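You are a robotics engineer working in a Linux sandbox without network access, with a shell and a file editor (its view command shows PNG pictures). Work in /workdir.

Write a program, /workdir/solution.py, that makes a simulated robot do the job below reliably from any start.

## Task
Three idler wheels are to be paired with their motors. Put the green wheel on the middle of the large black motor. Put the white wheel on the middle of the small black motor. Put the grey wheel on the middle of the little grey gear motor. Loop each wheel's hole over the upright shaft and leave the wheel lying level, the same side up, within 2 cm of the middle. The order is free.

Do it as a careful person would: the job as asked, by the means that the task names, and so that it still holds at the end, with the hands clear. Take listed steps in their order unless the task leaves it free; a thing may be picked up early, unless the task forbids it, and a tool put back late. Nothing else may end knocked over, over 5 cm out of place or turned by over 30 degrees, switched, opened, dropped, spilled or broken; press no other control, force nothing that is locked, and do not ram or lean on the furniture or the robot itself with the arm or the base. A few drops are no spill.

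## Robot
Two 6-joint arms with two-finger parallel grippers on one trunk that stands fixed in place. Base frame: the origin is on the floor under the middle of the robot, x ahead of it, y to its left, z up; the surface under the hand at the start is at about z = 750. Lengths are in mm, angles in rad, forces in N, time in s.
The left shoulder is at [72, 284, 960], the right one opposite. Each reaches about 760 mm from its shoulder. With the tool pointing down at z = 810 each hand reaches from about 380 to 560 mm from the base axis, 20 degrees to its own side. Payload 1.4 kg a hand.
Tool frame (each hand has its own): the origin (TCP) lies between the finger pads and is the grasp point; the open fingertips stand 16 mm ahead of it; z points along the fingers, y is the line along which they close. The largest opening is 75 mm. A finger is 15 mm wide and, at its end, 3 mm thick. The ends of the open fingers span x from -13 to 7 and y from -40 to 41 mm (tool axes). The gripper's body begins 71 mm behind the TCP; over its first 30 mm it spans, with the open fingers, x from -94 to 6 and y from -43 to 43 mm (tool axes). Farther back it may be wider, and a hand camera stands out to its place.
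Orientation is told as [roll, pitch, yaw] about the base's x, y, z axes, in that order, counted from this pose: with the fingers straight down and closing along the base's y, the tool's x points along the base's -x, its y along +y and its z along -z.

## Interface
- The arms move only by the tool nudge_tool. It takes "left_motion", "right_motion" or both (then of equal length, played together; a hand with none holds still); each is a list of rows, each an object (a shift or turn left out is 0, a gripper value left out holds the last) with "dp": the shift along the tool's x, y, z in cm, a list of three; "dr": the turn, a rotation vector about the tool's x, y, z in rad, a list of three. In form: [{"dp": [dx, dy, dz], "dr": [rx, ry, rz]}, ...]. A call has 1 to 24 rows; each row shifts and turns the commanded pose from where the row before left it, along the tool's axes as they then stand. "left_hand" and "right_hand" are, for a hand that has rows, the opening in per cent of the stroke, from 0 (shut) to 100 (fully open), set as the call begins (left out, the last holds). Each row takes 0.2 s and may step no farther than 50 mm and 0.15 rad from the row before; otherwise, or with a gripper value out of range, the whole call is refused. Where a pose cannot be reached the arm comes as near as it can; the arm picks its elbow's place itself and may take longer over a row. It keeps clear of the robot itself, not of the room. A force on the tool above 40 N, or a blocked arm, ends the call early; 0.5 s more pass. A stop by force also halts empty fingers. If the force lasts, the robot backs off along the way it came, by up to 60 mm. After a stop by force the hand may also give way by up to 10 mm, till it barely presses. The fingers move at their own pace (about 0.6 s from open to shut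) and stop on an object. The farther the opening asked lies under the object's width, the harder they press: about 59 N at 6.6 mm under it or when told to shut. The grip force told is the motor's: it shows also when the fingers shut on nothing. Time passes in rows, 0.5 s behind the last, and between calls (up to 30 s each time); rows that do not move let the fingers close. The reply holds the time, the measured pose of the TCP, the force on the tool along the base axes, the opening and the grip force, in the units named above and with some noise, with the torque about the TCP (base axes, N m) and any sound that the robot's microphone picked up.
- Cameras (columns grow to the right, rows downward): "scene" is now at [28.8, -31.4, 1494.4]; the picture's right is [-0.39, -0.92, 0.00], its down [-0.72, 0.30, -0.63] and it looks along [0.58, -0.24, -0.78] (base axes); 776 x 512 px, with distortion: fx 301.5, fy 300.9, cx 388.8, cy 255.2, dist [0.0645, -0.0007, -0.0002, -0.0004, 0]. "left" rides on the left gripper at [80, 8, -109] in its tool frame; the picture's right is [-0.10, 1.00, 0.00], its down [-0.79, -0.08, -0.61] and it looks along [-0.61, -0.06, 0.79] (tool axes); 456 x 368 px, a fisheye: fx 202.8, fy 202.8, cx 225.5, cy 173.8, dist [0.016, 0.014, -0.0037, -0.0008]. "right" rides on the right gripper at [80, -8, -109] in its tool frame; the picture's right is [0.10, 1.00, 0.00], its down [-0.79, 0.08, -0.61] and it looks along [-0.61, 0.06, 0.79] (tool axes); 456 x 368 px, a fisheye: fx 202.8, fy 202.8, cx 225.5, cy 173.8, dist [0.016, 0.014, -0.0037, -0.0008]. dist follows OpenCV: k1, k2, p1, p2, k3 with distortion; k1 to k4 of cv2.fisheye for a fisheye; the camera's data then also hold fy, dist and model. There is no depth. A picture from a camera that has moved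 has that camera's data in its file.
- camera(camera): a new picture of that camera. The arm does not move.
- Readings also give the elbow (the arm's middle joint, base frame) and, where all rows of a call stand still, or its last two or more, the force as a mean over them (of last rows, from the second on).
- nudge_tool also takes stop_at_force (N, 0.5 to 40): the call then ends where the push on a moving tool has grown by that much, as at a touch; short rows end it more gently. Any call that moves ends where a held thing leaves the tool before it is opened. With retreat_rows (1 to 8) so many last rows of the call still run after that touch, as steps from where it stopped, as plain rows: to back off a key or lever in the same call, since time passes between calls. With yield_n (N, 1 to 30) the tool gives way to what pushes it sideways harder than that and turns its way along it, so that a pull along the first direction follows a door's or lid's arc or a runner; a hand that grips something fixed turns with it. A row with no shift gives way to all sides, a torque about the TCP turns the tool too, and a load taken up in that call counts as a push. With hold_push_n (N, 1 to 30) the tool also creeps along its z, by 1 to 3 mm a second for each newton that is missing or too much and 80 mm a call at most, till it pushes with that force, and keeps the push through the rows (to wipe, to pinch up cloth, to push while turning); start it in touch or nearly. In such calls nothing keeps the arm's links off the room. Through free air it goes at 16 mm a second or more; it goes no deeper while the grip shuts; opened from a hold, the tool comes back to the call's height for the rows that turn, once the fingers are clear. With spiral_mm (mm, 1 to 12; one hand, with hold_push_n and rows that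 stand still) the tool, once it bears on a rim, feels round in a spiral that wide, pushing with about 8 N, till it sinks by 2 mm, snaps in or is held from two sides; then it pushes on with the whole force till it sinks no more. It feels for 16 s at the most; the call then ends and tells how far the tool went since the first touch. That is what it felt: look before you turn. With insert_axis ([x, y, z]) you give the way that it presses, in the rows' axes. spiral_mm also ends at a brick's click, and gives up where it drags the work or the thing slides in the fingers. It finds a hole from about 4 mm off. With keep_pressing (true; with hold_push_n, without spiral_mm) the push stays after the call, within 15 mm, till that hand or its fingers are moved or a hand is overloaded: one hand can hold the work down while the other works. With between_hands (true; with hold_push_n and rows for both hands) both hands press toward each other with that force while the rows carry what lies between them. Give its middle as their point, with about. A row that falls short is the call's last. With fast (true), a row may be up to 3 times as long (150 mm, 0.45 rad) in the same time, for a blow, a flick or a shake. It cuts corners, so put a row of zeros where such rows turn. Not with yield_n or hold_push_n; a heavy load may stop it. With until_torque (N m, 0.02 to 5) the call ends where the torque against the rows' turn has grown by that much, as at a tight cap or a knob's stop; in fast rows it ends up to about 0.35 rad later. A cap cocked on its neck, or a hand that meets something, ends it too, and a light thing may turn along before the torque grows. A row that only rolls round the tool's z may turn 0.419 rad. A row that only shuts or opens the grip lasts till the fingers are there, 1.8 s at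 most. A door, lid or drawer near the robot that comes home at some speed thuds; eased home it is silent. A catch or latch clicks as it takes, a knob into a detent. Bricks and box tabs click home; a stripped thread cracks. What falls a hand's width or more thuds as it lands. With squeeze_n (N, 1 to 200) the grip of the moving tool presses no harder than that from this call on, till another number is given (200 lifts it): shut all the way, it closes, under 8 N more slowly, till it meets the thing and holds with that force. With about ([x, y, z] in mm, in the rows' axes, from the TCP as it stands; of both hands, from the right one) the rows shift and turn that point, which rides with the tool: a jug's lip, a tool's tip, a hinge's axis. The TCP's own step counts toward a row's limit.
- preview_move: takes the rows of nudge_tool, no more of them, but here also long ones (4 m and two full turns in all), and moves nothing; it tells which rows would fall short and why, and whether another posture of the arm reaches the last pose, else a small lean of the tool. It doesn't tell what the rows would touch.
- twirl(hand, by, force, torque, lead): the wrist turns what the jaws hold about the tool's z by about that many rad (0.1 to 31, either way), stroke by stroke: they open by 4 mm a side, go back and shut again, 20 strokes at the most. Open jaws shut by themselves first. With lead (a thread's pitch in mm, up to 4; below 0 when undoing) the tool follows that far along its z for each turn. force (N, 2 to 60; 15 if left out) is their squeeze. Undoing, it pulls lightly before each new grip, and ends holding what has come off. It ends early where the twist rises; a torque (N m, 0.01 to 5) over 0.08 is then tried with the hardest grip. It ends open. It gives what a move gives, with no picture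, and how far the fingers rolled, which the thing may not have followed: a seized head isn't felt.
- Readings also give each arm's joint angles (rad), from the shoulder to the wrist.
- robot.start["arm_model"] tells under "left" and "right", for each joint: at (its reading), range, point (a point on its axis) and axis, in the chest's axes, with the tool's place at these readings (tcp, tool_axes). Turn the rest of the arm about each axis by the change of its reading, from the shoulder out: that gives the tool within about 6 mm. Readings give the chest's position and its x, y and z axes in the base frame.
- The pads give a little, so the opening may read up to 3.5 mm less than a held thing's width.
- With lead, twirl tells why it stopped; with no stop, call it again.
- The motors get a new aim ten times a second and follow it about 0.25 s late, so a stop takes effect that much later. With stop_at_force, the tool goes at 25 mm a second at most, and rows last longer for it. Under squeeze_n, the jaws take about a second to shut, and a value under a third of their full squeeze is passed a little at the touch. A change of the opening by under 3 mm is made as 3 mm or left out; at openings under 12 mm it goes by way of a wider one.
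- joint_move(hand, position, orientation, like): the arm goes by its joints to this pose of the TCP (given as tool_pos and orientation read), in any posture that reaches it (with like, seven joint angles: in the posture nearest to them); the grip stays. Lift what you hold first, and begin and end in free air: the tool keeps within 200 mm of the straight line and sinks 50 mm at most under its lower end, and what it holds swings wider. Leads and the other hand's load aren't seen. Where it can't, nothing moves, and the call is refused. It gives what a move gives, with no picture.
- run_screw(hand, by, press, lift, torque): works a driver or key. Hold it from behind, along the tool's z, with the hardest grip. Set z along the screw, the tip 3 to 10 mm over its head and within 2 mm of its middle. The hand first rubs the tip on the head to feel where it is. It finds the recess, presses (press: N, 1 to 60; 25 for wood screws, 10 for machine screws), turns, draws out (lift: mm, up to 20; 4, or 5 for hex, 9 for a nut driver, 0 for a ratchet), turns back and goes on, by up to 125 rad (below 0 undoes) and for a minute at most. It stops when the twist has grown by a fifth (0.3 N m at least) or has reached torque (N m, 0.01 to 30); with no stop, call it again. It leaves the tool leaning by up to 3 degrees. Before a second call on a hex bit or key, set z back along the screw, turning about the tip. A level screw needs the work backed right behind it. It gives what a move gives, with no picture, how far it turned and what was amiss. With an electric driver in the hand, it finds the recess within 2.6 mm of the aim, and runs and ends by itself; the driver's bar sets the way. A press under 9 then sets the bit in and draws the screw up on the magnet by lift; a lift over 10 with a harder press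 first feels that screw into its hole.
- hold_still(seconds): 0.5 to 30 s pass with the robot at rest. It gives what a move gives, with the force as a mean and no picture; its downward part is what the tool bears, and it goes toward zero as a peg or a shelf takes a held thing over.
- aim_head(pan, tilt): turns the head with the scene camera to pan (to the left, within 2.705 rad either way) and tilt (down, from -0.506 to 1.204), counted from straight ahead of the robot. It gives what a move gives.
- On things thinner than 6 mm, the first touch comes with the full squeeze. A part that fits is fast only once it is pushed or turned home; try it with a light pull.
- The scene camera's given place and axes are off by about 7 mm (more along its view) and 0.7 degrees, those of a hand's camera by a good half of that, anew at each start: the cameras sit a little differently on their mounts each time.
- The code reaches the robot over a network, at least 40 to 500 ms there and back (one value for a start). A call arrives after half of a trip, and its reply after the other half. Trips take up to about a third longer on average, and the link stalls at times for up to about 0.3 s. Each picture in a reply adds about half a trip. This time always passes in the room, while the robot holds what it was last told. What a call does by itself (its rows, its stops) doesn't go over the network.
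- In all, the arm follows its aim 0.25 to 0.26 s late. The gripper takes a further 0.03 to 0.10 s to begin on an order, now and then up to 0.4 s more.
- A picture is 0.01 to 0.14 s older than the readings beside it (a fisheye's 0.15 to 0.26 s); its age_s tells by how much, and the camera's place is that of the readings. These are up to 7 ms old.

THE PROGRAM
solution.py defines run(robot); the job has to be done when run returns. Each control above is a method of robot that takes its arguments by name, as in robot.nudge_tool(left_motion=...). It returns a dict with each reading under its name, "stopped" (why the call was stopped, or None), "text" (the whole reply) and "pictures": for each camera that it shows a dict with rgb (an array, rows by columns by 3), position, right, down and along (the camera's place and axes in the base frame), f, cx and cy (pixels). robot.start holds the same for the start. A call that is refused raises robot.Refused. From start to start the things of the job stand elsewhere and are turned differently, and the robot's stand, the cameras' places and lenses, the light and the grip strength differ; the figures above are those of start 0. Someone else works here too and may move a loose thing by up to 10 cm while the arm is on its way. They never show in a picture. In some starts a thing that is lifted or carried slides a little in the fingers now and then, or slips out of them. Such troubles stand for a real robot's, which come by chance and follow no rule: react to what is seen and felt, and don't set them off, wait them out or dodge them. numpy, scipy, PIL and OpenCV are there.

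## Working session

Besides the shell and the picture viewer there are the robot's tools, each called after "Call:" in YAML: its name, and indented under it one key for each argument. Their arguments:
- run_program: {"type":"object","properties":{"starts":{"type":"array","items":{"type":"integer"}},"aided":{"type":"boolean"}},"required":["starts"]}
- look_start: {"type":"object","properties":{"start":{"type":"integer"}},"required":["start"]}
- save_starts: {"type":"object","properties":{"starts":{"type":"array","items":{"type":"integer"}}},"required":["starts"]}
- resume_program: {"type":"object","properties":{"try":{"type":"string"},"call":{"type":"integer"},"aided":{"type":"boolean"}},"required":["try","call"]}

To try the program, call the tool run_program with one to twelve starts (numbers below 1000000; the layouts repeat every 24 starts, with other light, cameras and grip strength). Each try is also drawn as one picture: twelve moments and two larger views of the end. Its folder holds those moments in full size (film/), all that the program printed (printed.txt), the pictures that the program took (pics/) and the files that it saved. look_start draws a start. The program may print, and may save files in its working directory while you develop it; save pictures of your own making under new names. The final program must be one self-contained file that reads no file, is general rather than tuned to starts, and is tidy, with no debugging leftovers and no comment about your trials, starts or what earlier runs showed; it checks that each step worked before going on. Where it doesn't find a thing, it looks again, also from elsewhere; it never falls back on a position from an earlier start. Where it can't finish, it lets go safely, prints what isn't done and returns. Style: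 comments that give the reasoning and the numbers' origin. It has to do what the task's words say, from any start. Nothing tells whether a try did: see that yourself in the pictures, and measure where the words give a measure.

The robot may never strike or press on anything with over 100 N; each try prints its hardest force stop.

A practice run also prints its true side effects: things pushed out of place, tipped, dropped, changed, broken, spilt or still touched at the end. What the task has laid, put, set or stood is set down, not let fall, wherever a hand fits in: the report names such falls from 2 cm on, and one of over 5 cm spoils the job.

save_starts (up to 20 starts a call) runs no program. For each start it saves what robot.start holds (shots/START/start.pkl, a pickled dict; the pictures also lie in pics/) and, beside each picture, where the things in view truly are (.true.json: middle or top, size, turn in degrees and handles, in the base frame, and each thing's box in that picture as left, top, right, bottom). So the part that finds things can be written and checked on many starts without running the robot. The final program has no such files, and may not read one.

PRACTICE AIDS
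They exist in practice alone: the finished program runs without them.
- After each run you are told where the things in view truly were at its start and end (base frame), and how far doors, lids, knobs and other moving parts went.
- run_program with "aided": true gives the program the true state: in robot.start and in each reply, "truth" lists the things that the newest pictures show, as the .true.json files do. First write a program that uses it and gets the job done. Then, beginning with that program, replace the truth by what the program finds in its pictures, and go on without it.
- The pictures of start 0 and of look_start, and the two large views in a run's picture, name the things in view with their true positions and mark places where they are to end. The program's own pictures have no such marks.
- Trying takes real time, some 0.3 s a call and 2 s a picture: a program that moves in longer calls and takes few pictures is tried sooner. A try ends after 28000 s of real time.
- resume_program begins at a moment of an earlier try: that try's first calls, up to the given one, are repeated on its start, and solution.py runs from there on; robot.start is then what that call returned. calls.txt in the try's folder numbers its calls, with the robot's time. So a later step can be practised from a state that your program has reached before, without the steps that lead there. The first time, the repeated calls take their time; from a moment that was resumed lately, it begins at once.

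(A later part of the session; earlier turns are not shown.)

```bash
cd /workdir; mkdir -p dev; cat > dev/summ.py <<'E'
import json,pickle,sys,numpy as np
for s in range(24):
    try: d=pickle.load(open(f'shots/{s}/start.pkl','rb'))
    except: continue
    T={}
    for c in ['scene','left','right']:
        for t in json.load(open(f'shots/{s}/pics/000_{c}.true.json'))['things']: T[t['name']]=t
    print('==',s,d['left_tool_pos'],d['right_tool_pos'],d['head pan, tilt'],d['chest position'])
    for n,t in T.items():
        if 'wire' in n or 'cable' in n and 'boom' in n: continue
        print('   ',n,t['centre'],t.get('size'),t.get('yaw'),t.get('foot_top_z'),t.get('pivot'))
E
python3 dev/summ.py
```

```text
== 0 [271.3, -20.7, 935.3] [280.6, -277.2, 933.0] [-0.398, 0.892] [-0.0, -0.3, 959.9]
    green idler wheel [578.0, -292.0, 756.0] [56.0, 55.0, 12.0] 134.0 [750.0, 762.0] None
    large stepper motor [343.0, -439.0, 775.0] [66.0, 57.0, 51.0] -86.0 [750.0, 801.0] None
    white idler wheel [455.0, -235.0, 756.0] [56.0, 55.0, 12.0] -161.0 [750.0, 762.0] None
    small stepper motor marked x [655.0, -190.0, 770.0] [51.0, 42.0, 40.0] -94.0 [750.0, 790.0] None
    grey idler wheel [456.0, -127.0, 756.0] [56.0, 55.0, 12.0] 88.0 [750.0, 762.0] None
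    small gear motor [618.0, 26.0, 763.0] [44.0, 36.0, 27.0] 99.0 [750.0, 777.0] None
    brown prototype board [350.0, -267.0, 752.0] [34.0, 40.0, 4.0] 59.0 [750.0, 754.0] None
    black cable clip [334.0, -209.0, 755.0] [26.0, 12.0, 9.0] 63.0 [750.0, 759.0] None
    yellow motor strap [348.0, -343.0, 752.0] [94.0, 18.0, 4.0] 63.0 [750.0, 754.0] None
    large stepper motor shaft [343.0, -435.0, 809.0] None None None [343.0, -435.0, 801.0]
    boom turntable [557.0, -399.0, 852.0] None None None [558.0, -408.0, 801.0]
    boom upper link [512.0, -489.0, 987.0] None None None [581.0, -386.0, 876.0]
    boom forearm [517.0, -458.0, 1056.0] None None None [498.0, -487.0, 1056.0]
== 1 [355.2, 169.1, 934.1] [279.6, -437.5, 961.5] [0.283, 0.981] [-0.1, -0.2, 960.0]
    green idler wheel [576.0, -126.0, 756.0] [56.0, 55.0, 12.0] -7.0 [750.0, 762.0] None
    large stepper motor [325.0, 48.0, 775.0] [66.0, 57.0, 51.0] 91.0 [750.0, 801.0] None
    white idler wheel [467.0, 89.0, 756.0] [56.0, 55.0, 12.0] 73.0 [750.0, 762.0] None
    small stepper motor marked x [575.0, -48.0, 770.0] [51.0, 42.0, 40.0] 46.0 [750.0, 790.0] None
    grey idler wheel [522.0, 275.0, 756.0] [56.0, 55.0, 12.0] 162.0 [750.0, 762.0] None
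    small gear motor [673.0, 134.0, 763.0] [44.0, 36.0, 27.0] 83.0 [750.0, 777.0] None
    large stepper motor shaft [325.0, 43.0, 809.0] None None None [325.0, 43.0, 801.0]
    black cable clip [384.0, 58.0, 755.0] [26.0, 12.0, 9.0] 63.0 [750.0, 759.0] None
    tight bore of the white idler wheel [467.0, 89.0, 758.0] None None None None
    brown prototype board [400.0, 0.0, 752.0] [34.0, 40.0, 4.0] 59.0 [750.0, 754.0] None
    bottle cap [360.0, -700.0, 966.0] [32.0, 32.0, 36.0] 90.0 [947.0, 984.0] None
    boom upper link [562.0, -439.0, 987.0] None None None [631.0, -335.0, 876.0]
    water bottle [360.0, -700.0, 854.0] [72.0, 72.0, 209.0] 90.0 [750.0, 959.0] None
    boom forearm [567.0, -408.0, 1056.0] None None None [548.0, -437.0, 1056.0]
    yellow motor strap [398.0, -76.0, 752.0] [94.0, 18.0, 4.0] 63.0 [750.0, 754.0] None
== 2 [317.8, 100.5, 934.2] [311.8, -240.9, 991.9] [0.134, 1.131] [0.0, 0.1, 960.0]
    green idler wheel [456.0, -265.0, 756.0] [56.0, 55.0, 12.0] -8.0 [750.0, 762.0] None
    large stepper motor [367.0, -276.0, 775.0] [66.0, 57.0, 51.0] 164.0 [750.0, 801.0] None
    white idler wheel [408.0, -85.0, 756.0] [56.0, 55.0, 12.0] -11.0 [750.0, 762.0] None
    small stepper motor marked x [585.0, -86.0, 770.0] [51.0, 42.0, 40.0] -155.0 [750.0, 790.0] None
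    grey idler wheel [421.0, 163.0, 756.0] [56.0, 55.0, 12.0] 171.0 [750.0, 762.0] None
    small gear motor [520.0, 108.0, 763.0] [44.0, 36.0, 27.0] -27.0 [750.0, 777.0] None
    large stepper motor shaft [371.0, -277.0, 809.0] None None None [371.0, -277.0, 801.0]
    tight bore of the grey idler wheel [421.0, 163.0, 758.0] None None None None
    yellow motor strap [348.0, -206.0, 752.0] [94.0, 18.0, 4.0] 63.0 [750.0, 754.0] None
    black cable clip [334.0, -72.0, 755.0] [26.0, 12.0, 9.0] 63.0 [750.0, 759.0] None
    brown prototype board [350.0, -130.0, 752.0] [34.0, 40.0, 4.0] 59.0 [750.0, 754.0] None
    boom forearm [517.0, -408.0, 1056.0] None None None [498.0, -437.0, 1056.0]
    tight bore of the white idler wheel [408.0, -85.0, 758.0] None None None None
    tight bore of the green idler wheel [456.0, -265.0, 758.0] None None None None
== 3 [331.8, 404.6, 971.8] [271.5, 17.7, 933.9] [0.682, 0.819] [0.3, -0.1, 960.1]
    green idler wheel [617.0, 306.0, 756.0] [56.0, 55.0, 12.0] 21.0 [750.0, 762.0] None
    large stepper motor [567.0, 135.0, 775.0] [66.0, 57.0, 51.0] 23.0 [750.0, 801.0] None
    white idler wheel [402.0, 416.0, 756.0] [56.0, 55.0, 12.0] 23.0 [750.0, 762.0] None
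    small stepper motor marked x [539.0, 400.0, 770.0] [51.0, 42.0, 40.0] -30.0 [750.0, 790.0] None
    grey idler wheel [242.0, 369.0, 756.0] [56.0, 55.0, 12.0] 5.0 [750.0, 762.0] None
    small gear motor [489.0, 535.0, 763.0] [44.0, 36.0, 27.0] -81.0 [750.0, 777.0] None
    tight bore of the grey idler wheel [242.0, 369.0, 758.0] None None None None
    gear motor shaft [490.0, 535.0, 783.0] None None None [490.0, 535.0, 777.0]
    black cable clip [386.0, 228.0, 755.0] [26.0, 12.0, 9.0] 108.0 [750.0, 759.0] None
    brown prototype board [438.0, 198.0, 752.0] [34.0, 40.0, 4.0] 104.0 [750.0, 754.0] None
    yellow motor strap [491.0, 143.0, 752.0] [94.0, 18.0, 4.0] 108.0 [750.0, 754.0] None
    lens focus ring [706.0, 385.0, 1041.0] None None None [708.0, 371.0, 1045.0]
    camera head [712.0, 339.0, 1034.0] None None None [723.0, 311.0, 1060.0]
    camera head lead [735.0, 293.0, 1010.0] None None None None
== 4 [273.2, 16.0, 934.5] [215.7, -510.8, 1010.1] [-0.037, 0.965] [-0.1, -0.2, 960.1]
    green idler wheel [622.0, -296.0, 756.0] [56.0, 55.0, 12.0] -91.0 [750.0, 762.0] None
    large stepper motor [377.0, -355.0, 775.0] [66.0, 57.0, 51.0] -36.0 [750.0, 801.0] None
    white idler wheel [407.0, -88.0, 756.0] [56.0, 55.0, 12.0] -67.0 [750.0, 762.0] None
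    small stepper motor marked x [611.0, -185.0, 770.0] [51.0, 42.0, 40.0] 28.0 [750.0, 790.0] None
    grey idler wheel [580.0, 77.0, 756.0] [56.0, 55.0, 12.0] -152.0 [750.0, 762.0] None
    small gear motor [674.0, -1.0, 763.0] [44.0, 36.0, 27.0] 15.0 [750.0, 777.0] None
    tight bore of the white idler wheel [407.0, -88.0, 758.0] None None None None
    large stepper motor shaft [373.0, -352.0, 809.0] None None None [373.0, -352.0, 801.0]
    bottle cap [410.0, -750.0, 966.0] [32.0, 32.0, 36.0] 90.0 [947.0, 984.0] None
    black cable clip [434.0, -187.0, 755.0] [26.0, 12.0, 9.0] 63.0 [750.0, 759.0] None
    water bottle [410.0, -750.0, 854.0] [72.0, 72.0, 209.0] 90.0 [750.0, 959.0] None
    brown prototype board [450.0, -245.0, 752.0] [34.0, 40.0, 4.0] 59.0 [750.0, 754.0] None
    yellow motor strap [448.0, -321.0, 752.0] [94.0, 18.0, 4.0] 63.0 [750.0, 754.0] None
    boom upper link [612.0, -489.0, 987.0] None None None [681.0, -386.0, 876.0]
    boom forearm [617.0, -458.0, 1056.0] None None None [598.0, -487.0, 1056.0]
== 5 [326.6, 273.6, 974.8] [306.9, -375.9, 930.1] [0.079, 1.19] [-0.0, 0.0, 960.1]
    green idler wheel [482.0, -32.0, 756.0] [56.0, 55.0, 12.0] -23.0 [750.0, 762.0] None
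    large stepper motor [329.0, 44.0, 775.0] [66.0, 57.0, 51.0] -20.0 [750.0, 801.0] None
    white idler wheel [515.0, 207.0, 756.0] [56.0, 55.0, 12.0] 137.0 [750.0, 762.0] None
    small stepper motor marked x [607.0, 219.0, 770.0] [51.0, 42.0, 40.0] 52.0 [750.0, 790.0] None
    grey idler wheel [512.0, 480.0, 756.0] [56.0, 55.0, 12.0] 127.0 [750.0, 762.0] None
    small gear motor [598.0, 296.0, 763.0] [44.0, 36.0, 27.0] 90.0 [750.0, 777.0] None
    black cable clip [384.0, 143.0, 755.0] [26.0, 12.0, 9.0] 63.0 [750.0, 759.0] None
    boom upper link [562.0, -439.0, 987.0] None None None [631.0, -336.0, 876.0]
    large stepper motor shaft [325.0, 46.0, 809.0] None None None [325.0, 46.0, 801.0]
    boom forearm [567.0, -408.0, 1056.0] None None None [548.0, -437.0, 1056.0]
    brown prototype board [400.0, 85.0, 752.0] [34.0, 40.0, 4.0] 59.0 [750.0, 754.0] None
    boom turntable [607.0, -349.0, 852.0] None None None [608.0, -358.0, 801.0]
    gear motor shaft [596.0, 296.0, 783.0] None None None [596.0, 296.0, 777.0]
== 6 [325.9, 80.9, 933.9] [382.1, -285.2, 933.1] [-0.182, 0.88] [-0.1, -0.1, 959.8]
    green idler wheel [606.0, -287.0, 756.0] [56.0, 55.0, 12.0] -89.0 [750.0, 762.0] None
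    large stepper motor [434.0, -339.0, 775.0] [66.0, 57.0, 51.0] 110.0 [750.0, 801.0] None
    white idler wheel [421.0, -17.0, 756.0] [56.0, 55.0, 12.0] -70.0 [750.0, 762.0] None
    small stepper motor marked x [674.0, -32.0, 770.0] [51.0, 42.0, 40.0] -107.0 [750.0, 790.0] None
    grey idler wheel [401.0, 117.0, 756.0] [56.0, 55.0, 12.0] -25.0 [750.0, 762.0] None
    small gear motor [553.0, -111.0, 763.0] [44.0, 36.0, 27.0] 180.0 [750.0, 777.0] None
    large stepper motor shaft [436.0, -343.0, 809.0] None None None [436.0, -343.0, 801.0]
    yellow motor strap [398.0, -268.0, 752.0] [94.0, 18.0, 4.0] 63.0 [750.0, 754.0] None
    tight bore of the grey idler wheel [401.0, 117.0, 758.0] None None None None
    brown prototype board [400.0, -192.0, 752.0] [34.0, 40.0, 4.0] 59.0 [750.0, 754.0] None
    tight bore of the white idler wheel [421.0, -17.0, 758.0] None None None None
    black cable clip [384.0, -134.0, 755.0] [26.0, 12.0, 9.0] 63.0 [750.0, 759.0] None
    boom turntable [607.0, -399.0, 852.0] None None None [608.0, -408.0, 801.0]
== 7 [270.3, 44.2, 933.8] [288.1, -268.5, 1027.5] [-0.468, 1.145] [0.0, 0.0, 959.8]
    green idler wheel [481.0, -287.0, 756.0] [56.0, 55.0, 12.0] -110.0 [750.0, 762.0] None
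    large stepper motor [278.0, -400.0, 775.0] [66.0, 57.0, 51.0] -52.0 [750.0, 801.0] None
    white idler wheel [443.0, -157.0, 756.0] [56.0, 55.0, 12.0] 156.0 [750.0, 762.0] None
    small stepper motor marked x [560.0, -119.0, 770.0] [51.0, 42.0, 40.0] 44.0 [750.0, 790.0] None
    grey idler wheel [379.0, 77.0, 756.0] [56.0, 55.0, 12.0] -142.0 [750.0, 762.0] None
    small gear motor [514.0, -28.0, 763.0] [44.0, 36.0, 27.0] 95.0 [750.0, 777.0] None
    large stepper motor shaft [275.0, -396.0, 809.0] None None None [275.0, -396.0, 801.0]
    black cable clip [334.0, -230.0, 755.0] [26.0, 12.0, 9.0] 63.0 [750.0, 759.0] None
    brown prototype board [350.0, -288.0, 752.0] [34.0, 40.0, 4.0] 59.0 [750.0, 754.0] None
    gear motor shaft [512.0, -28.0, 783.0] None None None [512.0, -28.0, 777.0]
    yellow motor strap [348.0, -364.0, 752.0] [94.0, 18.0, 4.0] 63.0 [750.0, 754.0] None
    boom forearm [517.0, -458.0, 1056.0] None None None [498.0, -487.0, 1056.0]
    boom upper link [512.0, -489.0, 987.0] None None None [581.0, -386.0, 876.0]
== 8 [364.7, 268.2, 959.9] [354.4, -487.0, 934.6] [0.414, 0.937] [0.0, -0.0, 959.9]
    green idler wheel [628.0, -147.0, 756.0] [56.0, 55.0, 12.0] -99.0 [750.0, 762.0] None
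    large stepper motor [406.0, -163.0, 775.0] [66.0, 57.0, 51.0] -172.0 [750.0, 801.0] None
    white idler wheel [560.0, 163.0, 756.0] [56.0, 55.0, 12.0] 68.0 [750.0, 762.0] None
    small stepper motor marked x [713.0, 26.0, 770.0] [51.0, 42.0, 40.0] -74.0 [750.0, 790.0] None
    grey idler wheel [565.0, 412.0, 756.0] [56.0, 55.0, 12.0] 122.0 [750.0, 762.0] None
    small gear motor [647.0, 179.0, 763.0] [44.0, 36.0, 27.0] -37.0 [750.0, 777.0] None
    boom upper link [612.0, -539.0, 987.0] None None None [681.0, -435.0, 876.0]
    boom forearm [617.0, -508.0, 1056.0] None None None [598.0, -537.0, 1056.0]
    black cable clip [434.0, 66.0, 755.0] [26.0, 12.0, 9.0] 63.0 [750.0, 759.0] None
    boom turntable [657.0, -449.0, 852.0] None None None [658.0, -458.0, 801.0]
    black base cable [648.0, -534.0, 781.0] None None None None
    water bottle [410.0, -800.0, 854.0] [72.0, 72.0, 209.0] 90.0 [750.0, 959.0] None
    brown prototype board [450.0, 8.0, 752.0] [34.0, 40.0, 4.0] 59.0 [750.0, 754.0] None
== 9 [323.2, 69.8, 934.0] [321.2, -228.0, 1010.3] [-0.349, 1.164] [-0.0, 0.1, 960.0]
    green idler wheel [501.0, -319.0, 756.0] [56.0, 55.0, 12.0] 134.0 [750.0, 762.0] None
    large stepper motor [318.0, -278.0, 775.0] [66.0, 57.0, 51.0] 97.0 [750.0, 801.0] None
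    white idler wheel [435.0, -59.0, 756.0] [56.0, 55.0, 12.0] -134.0 [750.0, 762.0] None
    small stepper motor marked x [626.0, -130.0, 770.0] [51.0, 42.0, 40.0] 172.0 [750.0, 790.0] None
    grey idler wheel [519.0, 203.0, 756.0] [56.0, 55.0, 12.0] -41.0 [750.0, 762.0] None
    small gear motor [598.0, 137.0, 763.0] [44.0, 36.0, 27.0] -73.0 [750.0, 777.0] None
    large stepper motor shaft [319.0, -282.0, 809.0] None None None [319.0, -282.0, 801.0]
    black cable clip [384.0, -129.0, 755.0] [26.0, 12.0, 9.0] 63.0 [750.0, 759.0] None
    yellow motor strap [398.0, -263.0, 752.0] [94.0, 18.0, 4.0] 63.0 [750.0, 754.0] None
    brown prototype board [400.0, -187.0, 752.0] [34.0, 40.0, 4.0] 59.0 [750.0, 754.0] None
    boom forearm [567.0, -458.0, 1056.0] None None None [548.0, -487.0, 1056.0]
    boom upper link [562.0, -489.0, 987.0] None None None [631.0, -386.0, 876.0]
    boom turntable [607.0, -399.0, 852.0] None None None [608.0, -408.0, 801.0]
== 10 [366.0, 149.4, 934.3] [341.3, -511.5, 935.5] [-0.031, 0.913] [0.0, 0.1, 960.0]
    green idler wheel [626.0, -183.0, 756.0] [56.0, 55.0, 12.0] 142.0 [750.0, 762.0] None
    large stepper motor [325.0, -214.0, 775.0] [66.0, 57.0, 51.0] -119.0 [750.0, 801.0] None
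    white idler wheel [383.0, 134.0, 756.0] [56.0, 55.0, 12.0] 134.0 [750.0, 762.0] None
    small stepper motor marked x [629.0, 80.0, 770.0] [51.0, 42.0, 40.0] -137.0 [750.0, 790.0] None
    grey idler wheel [538.0, 216.0, 756.0] [56.0, 55.0, 12.0] 91.0 [750.0, 762.0] None
    small gear motor [703.0, 145.0, 763.0] [44.0, 36.0, 27.0] -32.0 [750.0, 777.0] None
    tight bore of the white idler wheel [383.0, 134.0, 758.0] None None None None
    boom upper link [562.0, -539.0, 987.0] None None None [631.0, -436.0, 876.0]
    black cable clip [384.0, -8.0, 755.0] [26.0, 12.0, 9.0] 63.0 [750.0, 759.0] None
    boom forearm [567.0, -508.0, 1056.0] None None None [548.0, -537.0, 1056.0]
    boom turntable [607.0, -449.0, 852.0] None None None [608.0, -458.0, 801.0]
    brown prototype board [400.0, -66.0, 752.0] [34.0, 40.0, 4.0] 59.0 [750.0, 754.0] None
    bottle cap [360.0, -800.0, 966.0] [32.0, 32.0, 36.0] 90.0 [947.0, 984.0] None
== 11 [362.3, 240.0, 933.6] [365.3, -464.8, 934.2] [0.199, 1.117] [0.1, -0.0, 960.1]
    green idler wheel [609.0, -34.0, 756.0] [56.0, 55.0, 12.0] -102.0 [750.0, 762.0] None
    large stepper motor [399.0, -129.0, 775.0] [66.0, 57.0, 51.0] 53.0 [750.0, 801.0] None
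    white idler wheel [385.0, 292.0, 756.0] [56.0, 55.0, 12.0] 32.0 [750.0, 762.0] None
    small stepper motor marked x [691.0, -3.0, 770.0] [51.0, 42.0, 40.0] -26.0 [750.0, 790.0] None
    grey idler wheel [581.0, 367.0, 756.0] [56.0, 55.0, 12.0] -26.0 [750.0, 762.0] None
    small gear motor [603.0, 180.0, 763.0] [44.0, 36.0, 27.0] -29.0 [750.0, 777.0] None
    tight bore of the white idler wheel [385.0, 292.0, 758.0] None None None None
    boom upper link [562.0, -539.0, 987.0] None None None [631.0, -436.0, 876.0]
    black cable clip [384.0, 82.0, 755.0] [26.0, 12.0, 9.0] 63.0 [750.0, 759.0] None
    boom forearm [567.0, -508.0, 1056.0] None None None [548.0, -537.0, 1056.0]
    boom turntable [607.0, -449.0, 852.0] None None None [608.0, -458.0, 801.0]
    brown prototype board [400.0, 23.0, 752.0] [34.0, 40.0, 4.0] 59.0 [750.0, 754.0] None
< truncated lines 174-176 >
..., 55.0, 12.0] -161.0 [750.0, 762.0] None
    large stepper motor [399.0, -362.0, 775.0] [66.0, 57.0, 51.0] -17.0 [750.0, 801.0] None
    white idler wheel [368.0, 49.0, 756.0] [56.0, 55.0, 12.0] 36.0 [750.0, 762.0] None
    small stepper motor marked x [740.0, -133.0, 770.0] [51.0, 42.0, 40.0] -64.0 [750.0, 790.0] None
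    grey idler wheel [472.0, 81.0, 756.0] [56.0, 55.0, 12.0] 142.0 [750.0, 762.0] None
    small gear motor [589.0, -29.0, 763.0] [44.0, 36.0, 27.0] 99.0 [750.0, 777.0] None
    large stepper motor shaft [395.0, -361.0, 809.0] None None None [395.0, -361.0, 801.0]
    yellow motor strap [398.0, -262.0, 752.0] [94.0, 18.0, 4.0] 63.0 [750.0, 754.0] None
    brown prototype board [400.0, -186.0, 752.0] [34.0, 40.0, 4.0] 59.0 [750.0, 754.0] None
    black cable clip [384.0, -128.0, 755.0] [26.0, 12.0, 9.0] 63.0 [750.0, 759.0] None
    boom forearm [567.0, -408.0, 1056.0] None None None [548.0, -437.0, 1056.0]
    boom upper link [562.0, -439.0, 987.0] None None None [631.0, -336.0, 876.0]
    boom turntable [607.0, -349.0, 852.0] None None None [608.0, -358.0, 801.0]
== 13 [302.1, 250.0, 992.0] [271.9, -37.6, 966.6] [-0.087, 1.065] [0.3, -0.2, 960.0]
    green idler wheel [428.0, 58.0, 756.0] [56.0, 55.0, 12.0] -28.0 [750.0, 762.0] None
    large stepper motor [265.0, -149.0, 775.0] [66.0, 57.0, 51.0] -177.0 [750.0, 801.0] None
    white idler wheel [278.0, 283.0, 756.0] [56.0, 55.0, 12.0] 60.0 [750.0, 762.0] None
    small stepper motor marked x [594.0, 181.0, 770.0] [51.0, 42.0, 40.0] 31.0 [750.0, 790.0] None
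    grey idler wheel [451.0, 258.0, 756.0] [56.0, 55.0, 12.0] 83.0 [750.0, 762.0] None
    small gear motor [665.0, 238.0, 763.0] [44.0, 36.0, 27.0] -170.0 [750.0, 777.0] None
    large stepper motor shaft [269.0, -149.0, 809.0] None None None [269.0, -149.0, 801.0]
    yellow motor strap [348.0, -24.0, 752.0] [94.0, 18.0, 4.0] 63.0 [750.0, 754.0] None
    tight bore of the white idler wheel [278.0, 283.0, 758.0] None None None None
    brown prototype board [350.0, 52.0, 752.0] [34.0, 40.0, 4.0] 59.0 [750.0, 754.0] None
    black cable clip [334.0, 110.0, 755.0] [26.0, 12.0, 9.0] 63.0 [750.0, 759.0] None
    tight bore of the green idler wheel [428.0, 58.0, 758.0] None None None None
    tight bore of the grey idler wheel [451.0, 258.0, 758.0] None None None None
== 14 [261.2, 85.3, 1011.3] [248.8, -480.8, 997.5] [-0.312, 1.136] [-0.1, 0.2, 960.1]
    green idler wheel [614.0, -263.0, 756.0] [56.0, 55.0, 12.0] -139.0 [750.0, 762.0] None
    large stepper motor [348.0, -209.0, 775.0] [66.0, 57.0, 51.0] -98.0 [750.0, 801.0] None
    white idler wheel [338.0, 19.0, 756.0] [56.0, 55.0, 12.0] -169.0 [750.0, 762.0] None
    small stepper motor marked x [576.0, 30.0, 770.0] [51.0, 42.0, 40.0] -8.0 [750.0, 790.0] None
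    grey idler wheel [609.0, 125.0, 756.0] [56.0, 55.0, 12.0] -114.0 [750.0, 762.0] None
    small gear motor [491.0, 43.0, 763.0] [44.0, 36.0, 27.0] 11.0 [750.0, 777.0] None
    boom upper link [512.0, -489.0, 987.0] None None None [581.0, -386.0, 876.0]
    boom forearm [517.0, -458.0, 1056.0] None None None [498.0, -487.0, 1056.0]
    bottle cap [310.0, -750.0, 966.0] [32.0, 32.0, 36.0] 90.0 [947.0, 984.0] None
    water bottle [310.0, -750.0, 854.0] [72.0, 72.0, 209.0] 90.0 [750.0, 959.0] None
    black cable clip [405.0, -54.0, 755.0] [26.0, 12.0, 9.0] 63.0 [750.0, 759.0] None
    large stepper motor shaft [349.0, -205.0, 809.0] None None None [349.0, -205.0, 801.0]
    boom turntable [557.0, -399.0, 852.0] None None None [558.0, -408.0, 801.0]
== 15 [347.2, 192.0, 934.2] [363.9, -152.6, 934.0] [0.178, 0.99] [0.0, 0.1, 960.0]
    green idler wheel [553.0, -107.0, 756.0] [56.0, 55.0, 12.0] 118.0 [750.0, 762.0] None
    large stepper motor [424.0, -255.0, 775.0] [66.0, 57.0, 51.0] -44.0 [750.0, 801.0] None
    white idler wheel [405.0, 181.0, 756.0] [56.0, 55.0, 12.0] 67.0 [750.0, 762.0] None
    small stepper motor marked x [689.0, 30.0, 770.0] [51.0, 42.0, 40.0] 95.0 [750.0, 790.0] None
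    grey idler wheel [570.0, 282.0, 756.0] [56.0, 55.0, 12.0] 118.0 [750.0, 762.0] None
    small gear motor [632.0, 156.0, 763.0] [44.0, 36.0, 27.0] -104.0 [750.0, 777.0] None
    large stepper motor shaft [421.0, -252.0, 809.0] None None None [421.0, -252.0, 801.0]
    yellow motor strap [398.0, -154.0, 752.0] [94.0, 18.0, 4.0] 63.0 [750.0, 754.0] None
    tight bore of the white idler wheel [405.0, 181.0, 758.0] None None None None
    brown prototype board [400.0, -79.0, 752.0] [34.0, 40.0, 4.0] 59.0 [750.0, 754.0] None
    black cable clip [384.0, -20.0, 755.0] [26.0, 12.0, 9.0] 63.0 [750.0, 759.0] None
    gear motor shaft [634.0, 155.0, 783.0] None None None [634.0, 155.0, 777.0]
    boom turntable [607.0, -449.0, 852.0] None None None [608.0, -458.0, 801.0]
== 16 [263.0, 68.5, 981.3] [296.7, -153.5, 1010.2] [0.04, 1.044] [-0.1, 0.2, 960.1]
    green idler wheel [416.0, -204.0, 756.0] [56.0, 55.0, 12.0] 3.0 [750.0, 762.0] None
    large stepper motor [268.0, -122.0, 775.0] [66.0, 57.0, 51.0] 129.0 [750.0, 801.0] None
    white idler wheel [309.0, 15.0, 756.0] [56.0, 55.0, 12.0] -6.0 [750.0, 762.0] None
    small stepper motor marked x [544.0, -180.0, 770.0] [51.0, 42.0, 40.0] 121.0 [750.0, 790.0] None
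    grey idler wheel [403.0, 243.0, 756.0] [56.0, 55.0, 12.0] 130.0 [750.0, 762.0] None
    small gear motor [645.0, 104.0, 763.0] [44.0, 36.0, 27.0] 30.0 [750.0, 777.0] None
    large stepper motor shaft [271.0, -126.0, 809.0] None None None [271.0, -126.0, 801.0]
    brown prototype board [350.0, -115.0, 752.0] [34.0, 40.0, 4.0] 59.0 [750.0, 754.0] None
    yellow motor strap [348.0, -191.0, 752.0] [94.0, 18.0, 4.0] 63.0 [750.0, 754.0] None
    black cable clip [334.0, -57.0, 755.0] [26.0, 12.0, 9.0] 63.0 [750.0, 759.0] None
    camera head [643.0, -364.0, 1034.0] None None None [631.0, -391.0, 1060.0]
    lens focus ring [672.0, -327.0, 1041.0] None None None [663.0, -338.0, 1045.0]
    camera head lead [626.0, -412.0, 1010.0] None None None None
== 17 [273.6, 9.2, 935.0] [208.2, -511.5, 1018.4] [-0.316, 0.955] [0.1, 0.1, 960.2]
    green idler wheel [555.0, -325.0, 756.0] [56.0, 55.0, 12.0] -85.0 [750.0, 762.0] None
    large stepper motor [380.0, -389.0, 775.0] [66.0, 57.0, 51.0] -42.0 [750.0, 801.0] None
    white idler wheel [455.0, -71.0, 756.0] [56.0, 55.0, 12.0] -91.0 [750.0, 762.0] None
    small stepper motor marked x [563.0, -184.0, 770.0] [51.0, 42.0, 40.0] -26.0 [750.0, 790.0] None
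    grey idler wheel [422.0, 47.0, 756.0] [56.0, 55.0, 12.0] -21.0 [750.0, 762.0] None
    small gear motor [628.0, 37.0, 763.0] [44.0, 36.0, 27.0] -63.0 [750.0, 777.0] None
    black cable clip [334.0, -168.0, 755.0] [26.0, 12.0, 9.0] 63.0 [750.0, 759.0] None
    large stepper motor shaft [377.0, -386.0, 809.0] None None None [377.0, -386.0, 801.0]
    brown prototype board [350.0, -226.0, 752.0] [34.0, 40.0, 4.0] 59.0 [750.0, 754.0] None
    boom upper link [512.0, -539.0, 987.0] None None None [581.0, -436.0, 876.0]
    boom forearm [517.0, -508.0, 1056.0] None None None [498.0, -537.0, 1056.0]
    bottle cap [310.0, -800.0, 966.0] [32.0, 32.0, 36.0] 90.0 [947.0, 984.0] None
    water bottle [310.0, -800.0, 854.0] [72.0, 72.0, 209.0] 90.0 [750.0, 959.0] None
    yellow motor strap [348.0, -302.0, 752.0] [94.0, 18.0, 4.0] 63.0 [750.0, 754.0] None
== 18 [334.9, 211.5, 933.9] [316.1, -103.6, 933.8] [-0.024, 1.042] [-0.0, 0.1, 960.0]
    green idler wheel [611.0, -6.0, 756.0] [56.0, 55.0, 12.0] -125.0 [750.0, 762.0] None
    large stepper motor [416.0, -147.0, 775.0] [66.0, 57.0, 51.0] -72.0 [750.0, 801.0] None
    white idler wheel [378.0, 145.0, 756.0] [56.0, 55.0, 12.0] 74.0 [750.0, 762.0] None
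    small stepper motor marked x [722.0, 68.0, 770.0] [51.0, 42.0, 40.0] 2.0 [750.0, 790.0] None
    grey idler wheel [355.0, 279.0, 756.0] [56.0, 55.0, 12.0] 176.0 [750.0, 762.0] None
    small gear motor [709.0, 177.0, 763.0] [44.0, 36.0, 27.0] -86.0 [750.0, 777.0] None
    large stepper motor shaft [415.0, -143.0, 809.0] None None None [415.0, -143.0, 801.0]
    tight bore of the grey idler wheel [355.0, 279.0, 758.0] None None None None
    tight bore of the white idler wheel [378.0, 145.0, 758.0] None None None None
    yellow motor strap [398.0, -62.0, 752.0] [94.0, 18.0, 4.0] 63.0 [750.0, 754.0] None
    brown prototype board [400.0, 14.0, 752.0] [34.0, 40.0, 4.0] 59.0 [750.0, 754.0] None
    black cable clip [384.0, 72.0, 755.0] [26.0, 12.0, 9.0] 63.0 [750.0, 759.0] None
    gear motor shaft [711.0, 177.0, 783.0] None None None [711.0, 177.0, 777.0]
    boom turntable [607.0, -399.0, 852.0] None None None [608.0, -408.0, 801.0]
== 19 [240.7, 313.1, 1014.3] [271.9, -11.9, 975.6] [-0.007, 0.976] [-0.0, 0.0, 959.9]
    green idler wheel [552.0, 133.0, 756.0] [56.0, 55.0, 12.0] 38.0 [750.0, 762.0] None
    large stepper motor [356.0, -34.0, 775.0] [66.0, 57.0, 51.0] -166.0 [750.0, 801.0] None
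    white idler wheel [345.0, 258.0, 756.0] [56.0, 55.0, 12.0] 73.0 [750.0, 762.0] None
    small stepper motor marked x [531.0, 258.0, 770.0] [51.0, 42.0, 40.0] 113.0 [750.0, 790.0] None
    grey idler wheel [432.0, 361.0, 756.0] [56.0, 55.0, 12.0] -69.0 [750.0, 762.0] None
    small gear motor [622.0, 271.0, 763.0] [44.0, 36.0, 27.0] 4.0 [750.0, 777.0] None
    yellow motor strap [348.0, 44.0, 752.0] [94.0, 18.0, 4.0] 63.0 [750.0, 754.0] None
    brown prototype board [350.0, 120.0, 752.0] [34.0, 40.0, 4.0] 59.0 [750.0, 754.0] None
    black cable clip [334.0, 179.0, 755.0] [26.0, 12.0, 9.0] 63.0 [750.0, 759.0] None
    press lever [616.0, 530.0, 1031.0] None None None [660.0, 530.0, 910.0]
== 20 [273.2, -20.1, 935.3] [258.9, -327.2, 932.8] [-0.431, 0.93] [0.0, 0.1, 959.8]
    green idler wheel [444.0, -243.0, 756.0] [56.0, 55.0, 12.0] -41.0 [750.0, 762.0] None
    large stepper motor [374.0, -407.0, 775.0] [66.0, 57.0, 51.0] -96.0 [750.0, 801.0] None
    white idler wheel [294.0, -115.0, 756.0] [56.0, 55.0, 12.0] 46.0 [750.0, 762.0] None
    small stepper motor marked x [543.0, -167.0, 770.0] [51.0, 42.0, 40.0] -147.0 [750.0, 790.0] None
    grey idler wheel [384.0, -93.0, 756.0] [56.0, 55.0, 12.0] 120.0 [750.0, 762.0] None
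    small gear motor [509.0, -67.0, 763.0] [44.0, 36.0, 27.0] 20.0 [750.0, 777.0] None
    large stepper motor shaft [374.0, -402.0, 809.0] None None None [374.0, -402.0, 801.0]
    tight bore of the white idler wheel [294.0, -115.0, 758.0] None None None None
    yellow motor strap [344.0, -361.0, 752.0] [94.0, 18.0, 4.0] 58.0 [750.0, 754.0] None
    brown prototype board [350.0, -287.0, 752.0] [34.0, 40.0, 4.0] 59.0 [750.0, 754.0] None
    black cable clip [334.0, -229.0, 755.0] [26.0, 12.0, 9.0] 63.0 [750.0, 759.0] None
    boom turntable [557.0, -449.0, 852.0] None None None [558.0, -458.0, 801.0]
    boom upper link [512.0, -539.0, 987.0] None None None [581.0, -436.0, 876.0]
    boom forearm [517.0, -508.0, 1056.0] None None None [498.0, -537.0, 1056.0]
== 21 [371.2, 131.5, 933.7] [259.4, -467.6, 963.9] [-0.014, 1.08] [0.1, 0.1, 960.0]
    green idler wheel [455.0, -109.0, 756.0] [56.0, 55.0, 12.0] -172.0 [750.0, 762.0] None
    large stepper motor [342.0, -210.0, 775.0] [66.0, 57.0, 51.0] 72.0 [750.0, 801.0] None
    white idler wheel [479.0, 38.0, 756.0] [56.0, 55.0, 12.0] -164.0 [750.0, 762.0] None
    small stepper motor marked x [575.0, -115.0, 770.0] [51.0, 42.0, 40.0] 72.0 [750.0, 790.0] None
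    grey idler wheel [364.0, 265.0, 756.0] [56.0, 55.0, 12.0] -85.0 [750.0, 762.0] None
    small gear motor [591.0, 81.0, 763.0] [44.0, 36.0, 27.0] 137.0 [750.0, 777.0] None
    tight bore of the grey idler wheel [364.0, 265.0, 758.0] None None None None
    black cable clip [351.0, -4.0, 755.0] [26.0, 12.0, 9.0] 63.0 [750.0, 759.0] None
    bottle cap [360.0, -700.0, 966.0] [32.0, 32.0, 36.0] 90.0 [947.0, 984.0] None
    brown prototype board [366.0, -62.0, 752.0] [34.0, 40.0, 4.0] 59.0 [750.0, 754.0] None
    gear motor shaft [589.0, 79.0, 783.0] None None None [589.0, 79.0, 777.0]
    water bottle [360.0, -700.0, 854.0] [72.0, 72.0, 209.0] 90.0 [750.0, 959.0] None
    boom upper link [562.0, -439.0, 987.0] None None None [631.0, -335.0, 876.0]
    large stepper motor shaft [341.0, -214.0, 809.0] None None None [341.0, -214.0, 801.0]
    boom forearm [567.0, -408.0, 1056.0] None None None [548.0, -437.0, 1056.0]
    yellow motor strap [365.0, -138.0, 752.0] [94.0, 18.0, 4.0] 63.0 [750.0, 754.0] None
== 22 [337.6, 198.7, 934.2] [286.9, -430.4, 931.9] [-0.176, 1.005] [-0.1, -0.0, 959.9]
    green idler wheel [552.0, -118.0, 756.0] [56.0, 55.0, 12.0] 113.0 [750.0, 762.0] None
    large stepper motor [340.0, -164.0, 775.0] [66.0, 57.0, 51.0] -107.0 [750.0, 801.0] None
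    white idler wheel [362.0, 174.0, 756.0] [56.0, 55.0, 12.0] 170.0 [750.0, 762.0] None
    small stepper motor marked x [635.0, 93.0, 770.0] [51.0, 42.0, 40.0] -62.0 [750.0, 790.0] None
    grey idler wheel [472.0, 258.0, 756.0] [56.0, 55.0, 12.0] -1.0 [750.0, 762.0] None
    small gear motor [589.0, 219.0, 763.0] [44.0, 36.0, 27.0] -92.0 [750.0, 777.0] None
    tight bore of the white idler wheel [362.0, 174.0, 758.0] None None None None
    black cable clip [334.0, 54.0, 755.0] [26.0, 12.0, 9.0] 63.0 [750.0, 759.0] None
    tight bore of the grey idler wheel [472.0, 258.0, 758.0] None None None None
    boom upper link [512.0, -489.0, 987.0] None None None [581.0, -385.0, 876.0]
    boom forearm [517.0, -458.0, 1056.0] None None None [498.0, -487.0, 1056.0]
    brown prototype board [350.0, -4.0, 752.0] [34.0, 40.0, 4.0] 59.0 [750.0, 754.0] None
    boom turntable [557.0, -399.0, 852.0] None None None [558.0, -408.0, 801.0]
== 23 [329.3, 62.2, 933.9] [238.3, -490.3, 993.7] [-0.471, 0.89] [-0.0, 0.1, 959.8]
    green idler wheel [569.0, -238.0, 756.0] [56.0, 55.0, 12.0] 32.0 [750.0, 762.0] None
    large stepper motor [378.0, -320.0, 775.0] [66.0, 57.0, 51.0] 38.0 [750.0, 801.0] None
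    white idler wheel [396.0, 16.0, 756.0] [56.0, 55.0, 12.0] 157.0 [750.0, 762.0] None
    small stepper motor marked x [561.0, -49.0, 770.0] [51.0, 42.0, 40.0] -83.0 [750.0, 790.0] None
    grey idler wheel [408.0, 118.0, 756.0] [56.0, 55.0, 12.0] -30.0 [750.0, 762.0] None
    small gear motor [551.0, 68.0, 763.0] [44.0, 36.0, 27.0] 22.0 [750.0, 777.0] None
    tight bore of the white idler wheel [396.0, 16.0, 758.0] None None None None
    tight bore of the grey idler wheel [408.0, 118.0, 758.0] None None None None
    bottle cap [310.0, -700.0, 966.0] [32.0, 32.0, 36.0] 90.0 [947.0, 984.0] None
    black cable clip [334.0, -120.0, 755.0] [26.0, 12.0, 9.0] 63.0 [750.0, 759.0] None
    boom upper link [512.0, -439.0, 987.0] None None None [581.0, -336.0, 876.0]
    large stepper motor shaft [374.0, -323.0, 809.0] None None None [374.0, -323.0, 801.0]
    water bottle [310.0, -700.0, 854.0] [72.0, 72.0, 209.0] 90.0 [750.0, 959.0] None
    boom forearm [517.0, -408.0, 1056.0] None None None [498.0, -437.0, 1056.0]
    brown prototype board [350.0, -178.0, 752.0] [34.0, 40.0, 4.0] 59.0 [750.0, 754.0] None
```

```bash
cd /workdir; cat > dev/mont.py <<'E'
import pickle,sys,numpy as np,cv2
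def load(s): return pickle.load(open(f'shots/{s}/start.pkl','rb'))
ss=[int(a) for a in sys.argv[2:]]
rows=[]
for s in ss:
    d=load(s)['pictures']
    sc=d['scene']['rgb']
    l=cv2.resize(d['left']['rgb'],(634,512),interpolation=cv2.INTER_CUBIC); r=cv2.resize(d['right']['rgb'],(634,512),interpolation=cv2.INTER_CUBIC)
    rows.append(np.hstack([sc,l,r]))
cv2.imwrite(sys.argv[1],np.vstack(rows)[:,:,::-1])
E
python3 dev/mont.py dev/m0.png 0 1 2; python3 dev/mont.py dev/m1.png 3 5 13
```

```text
(no output)
```

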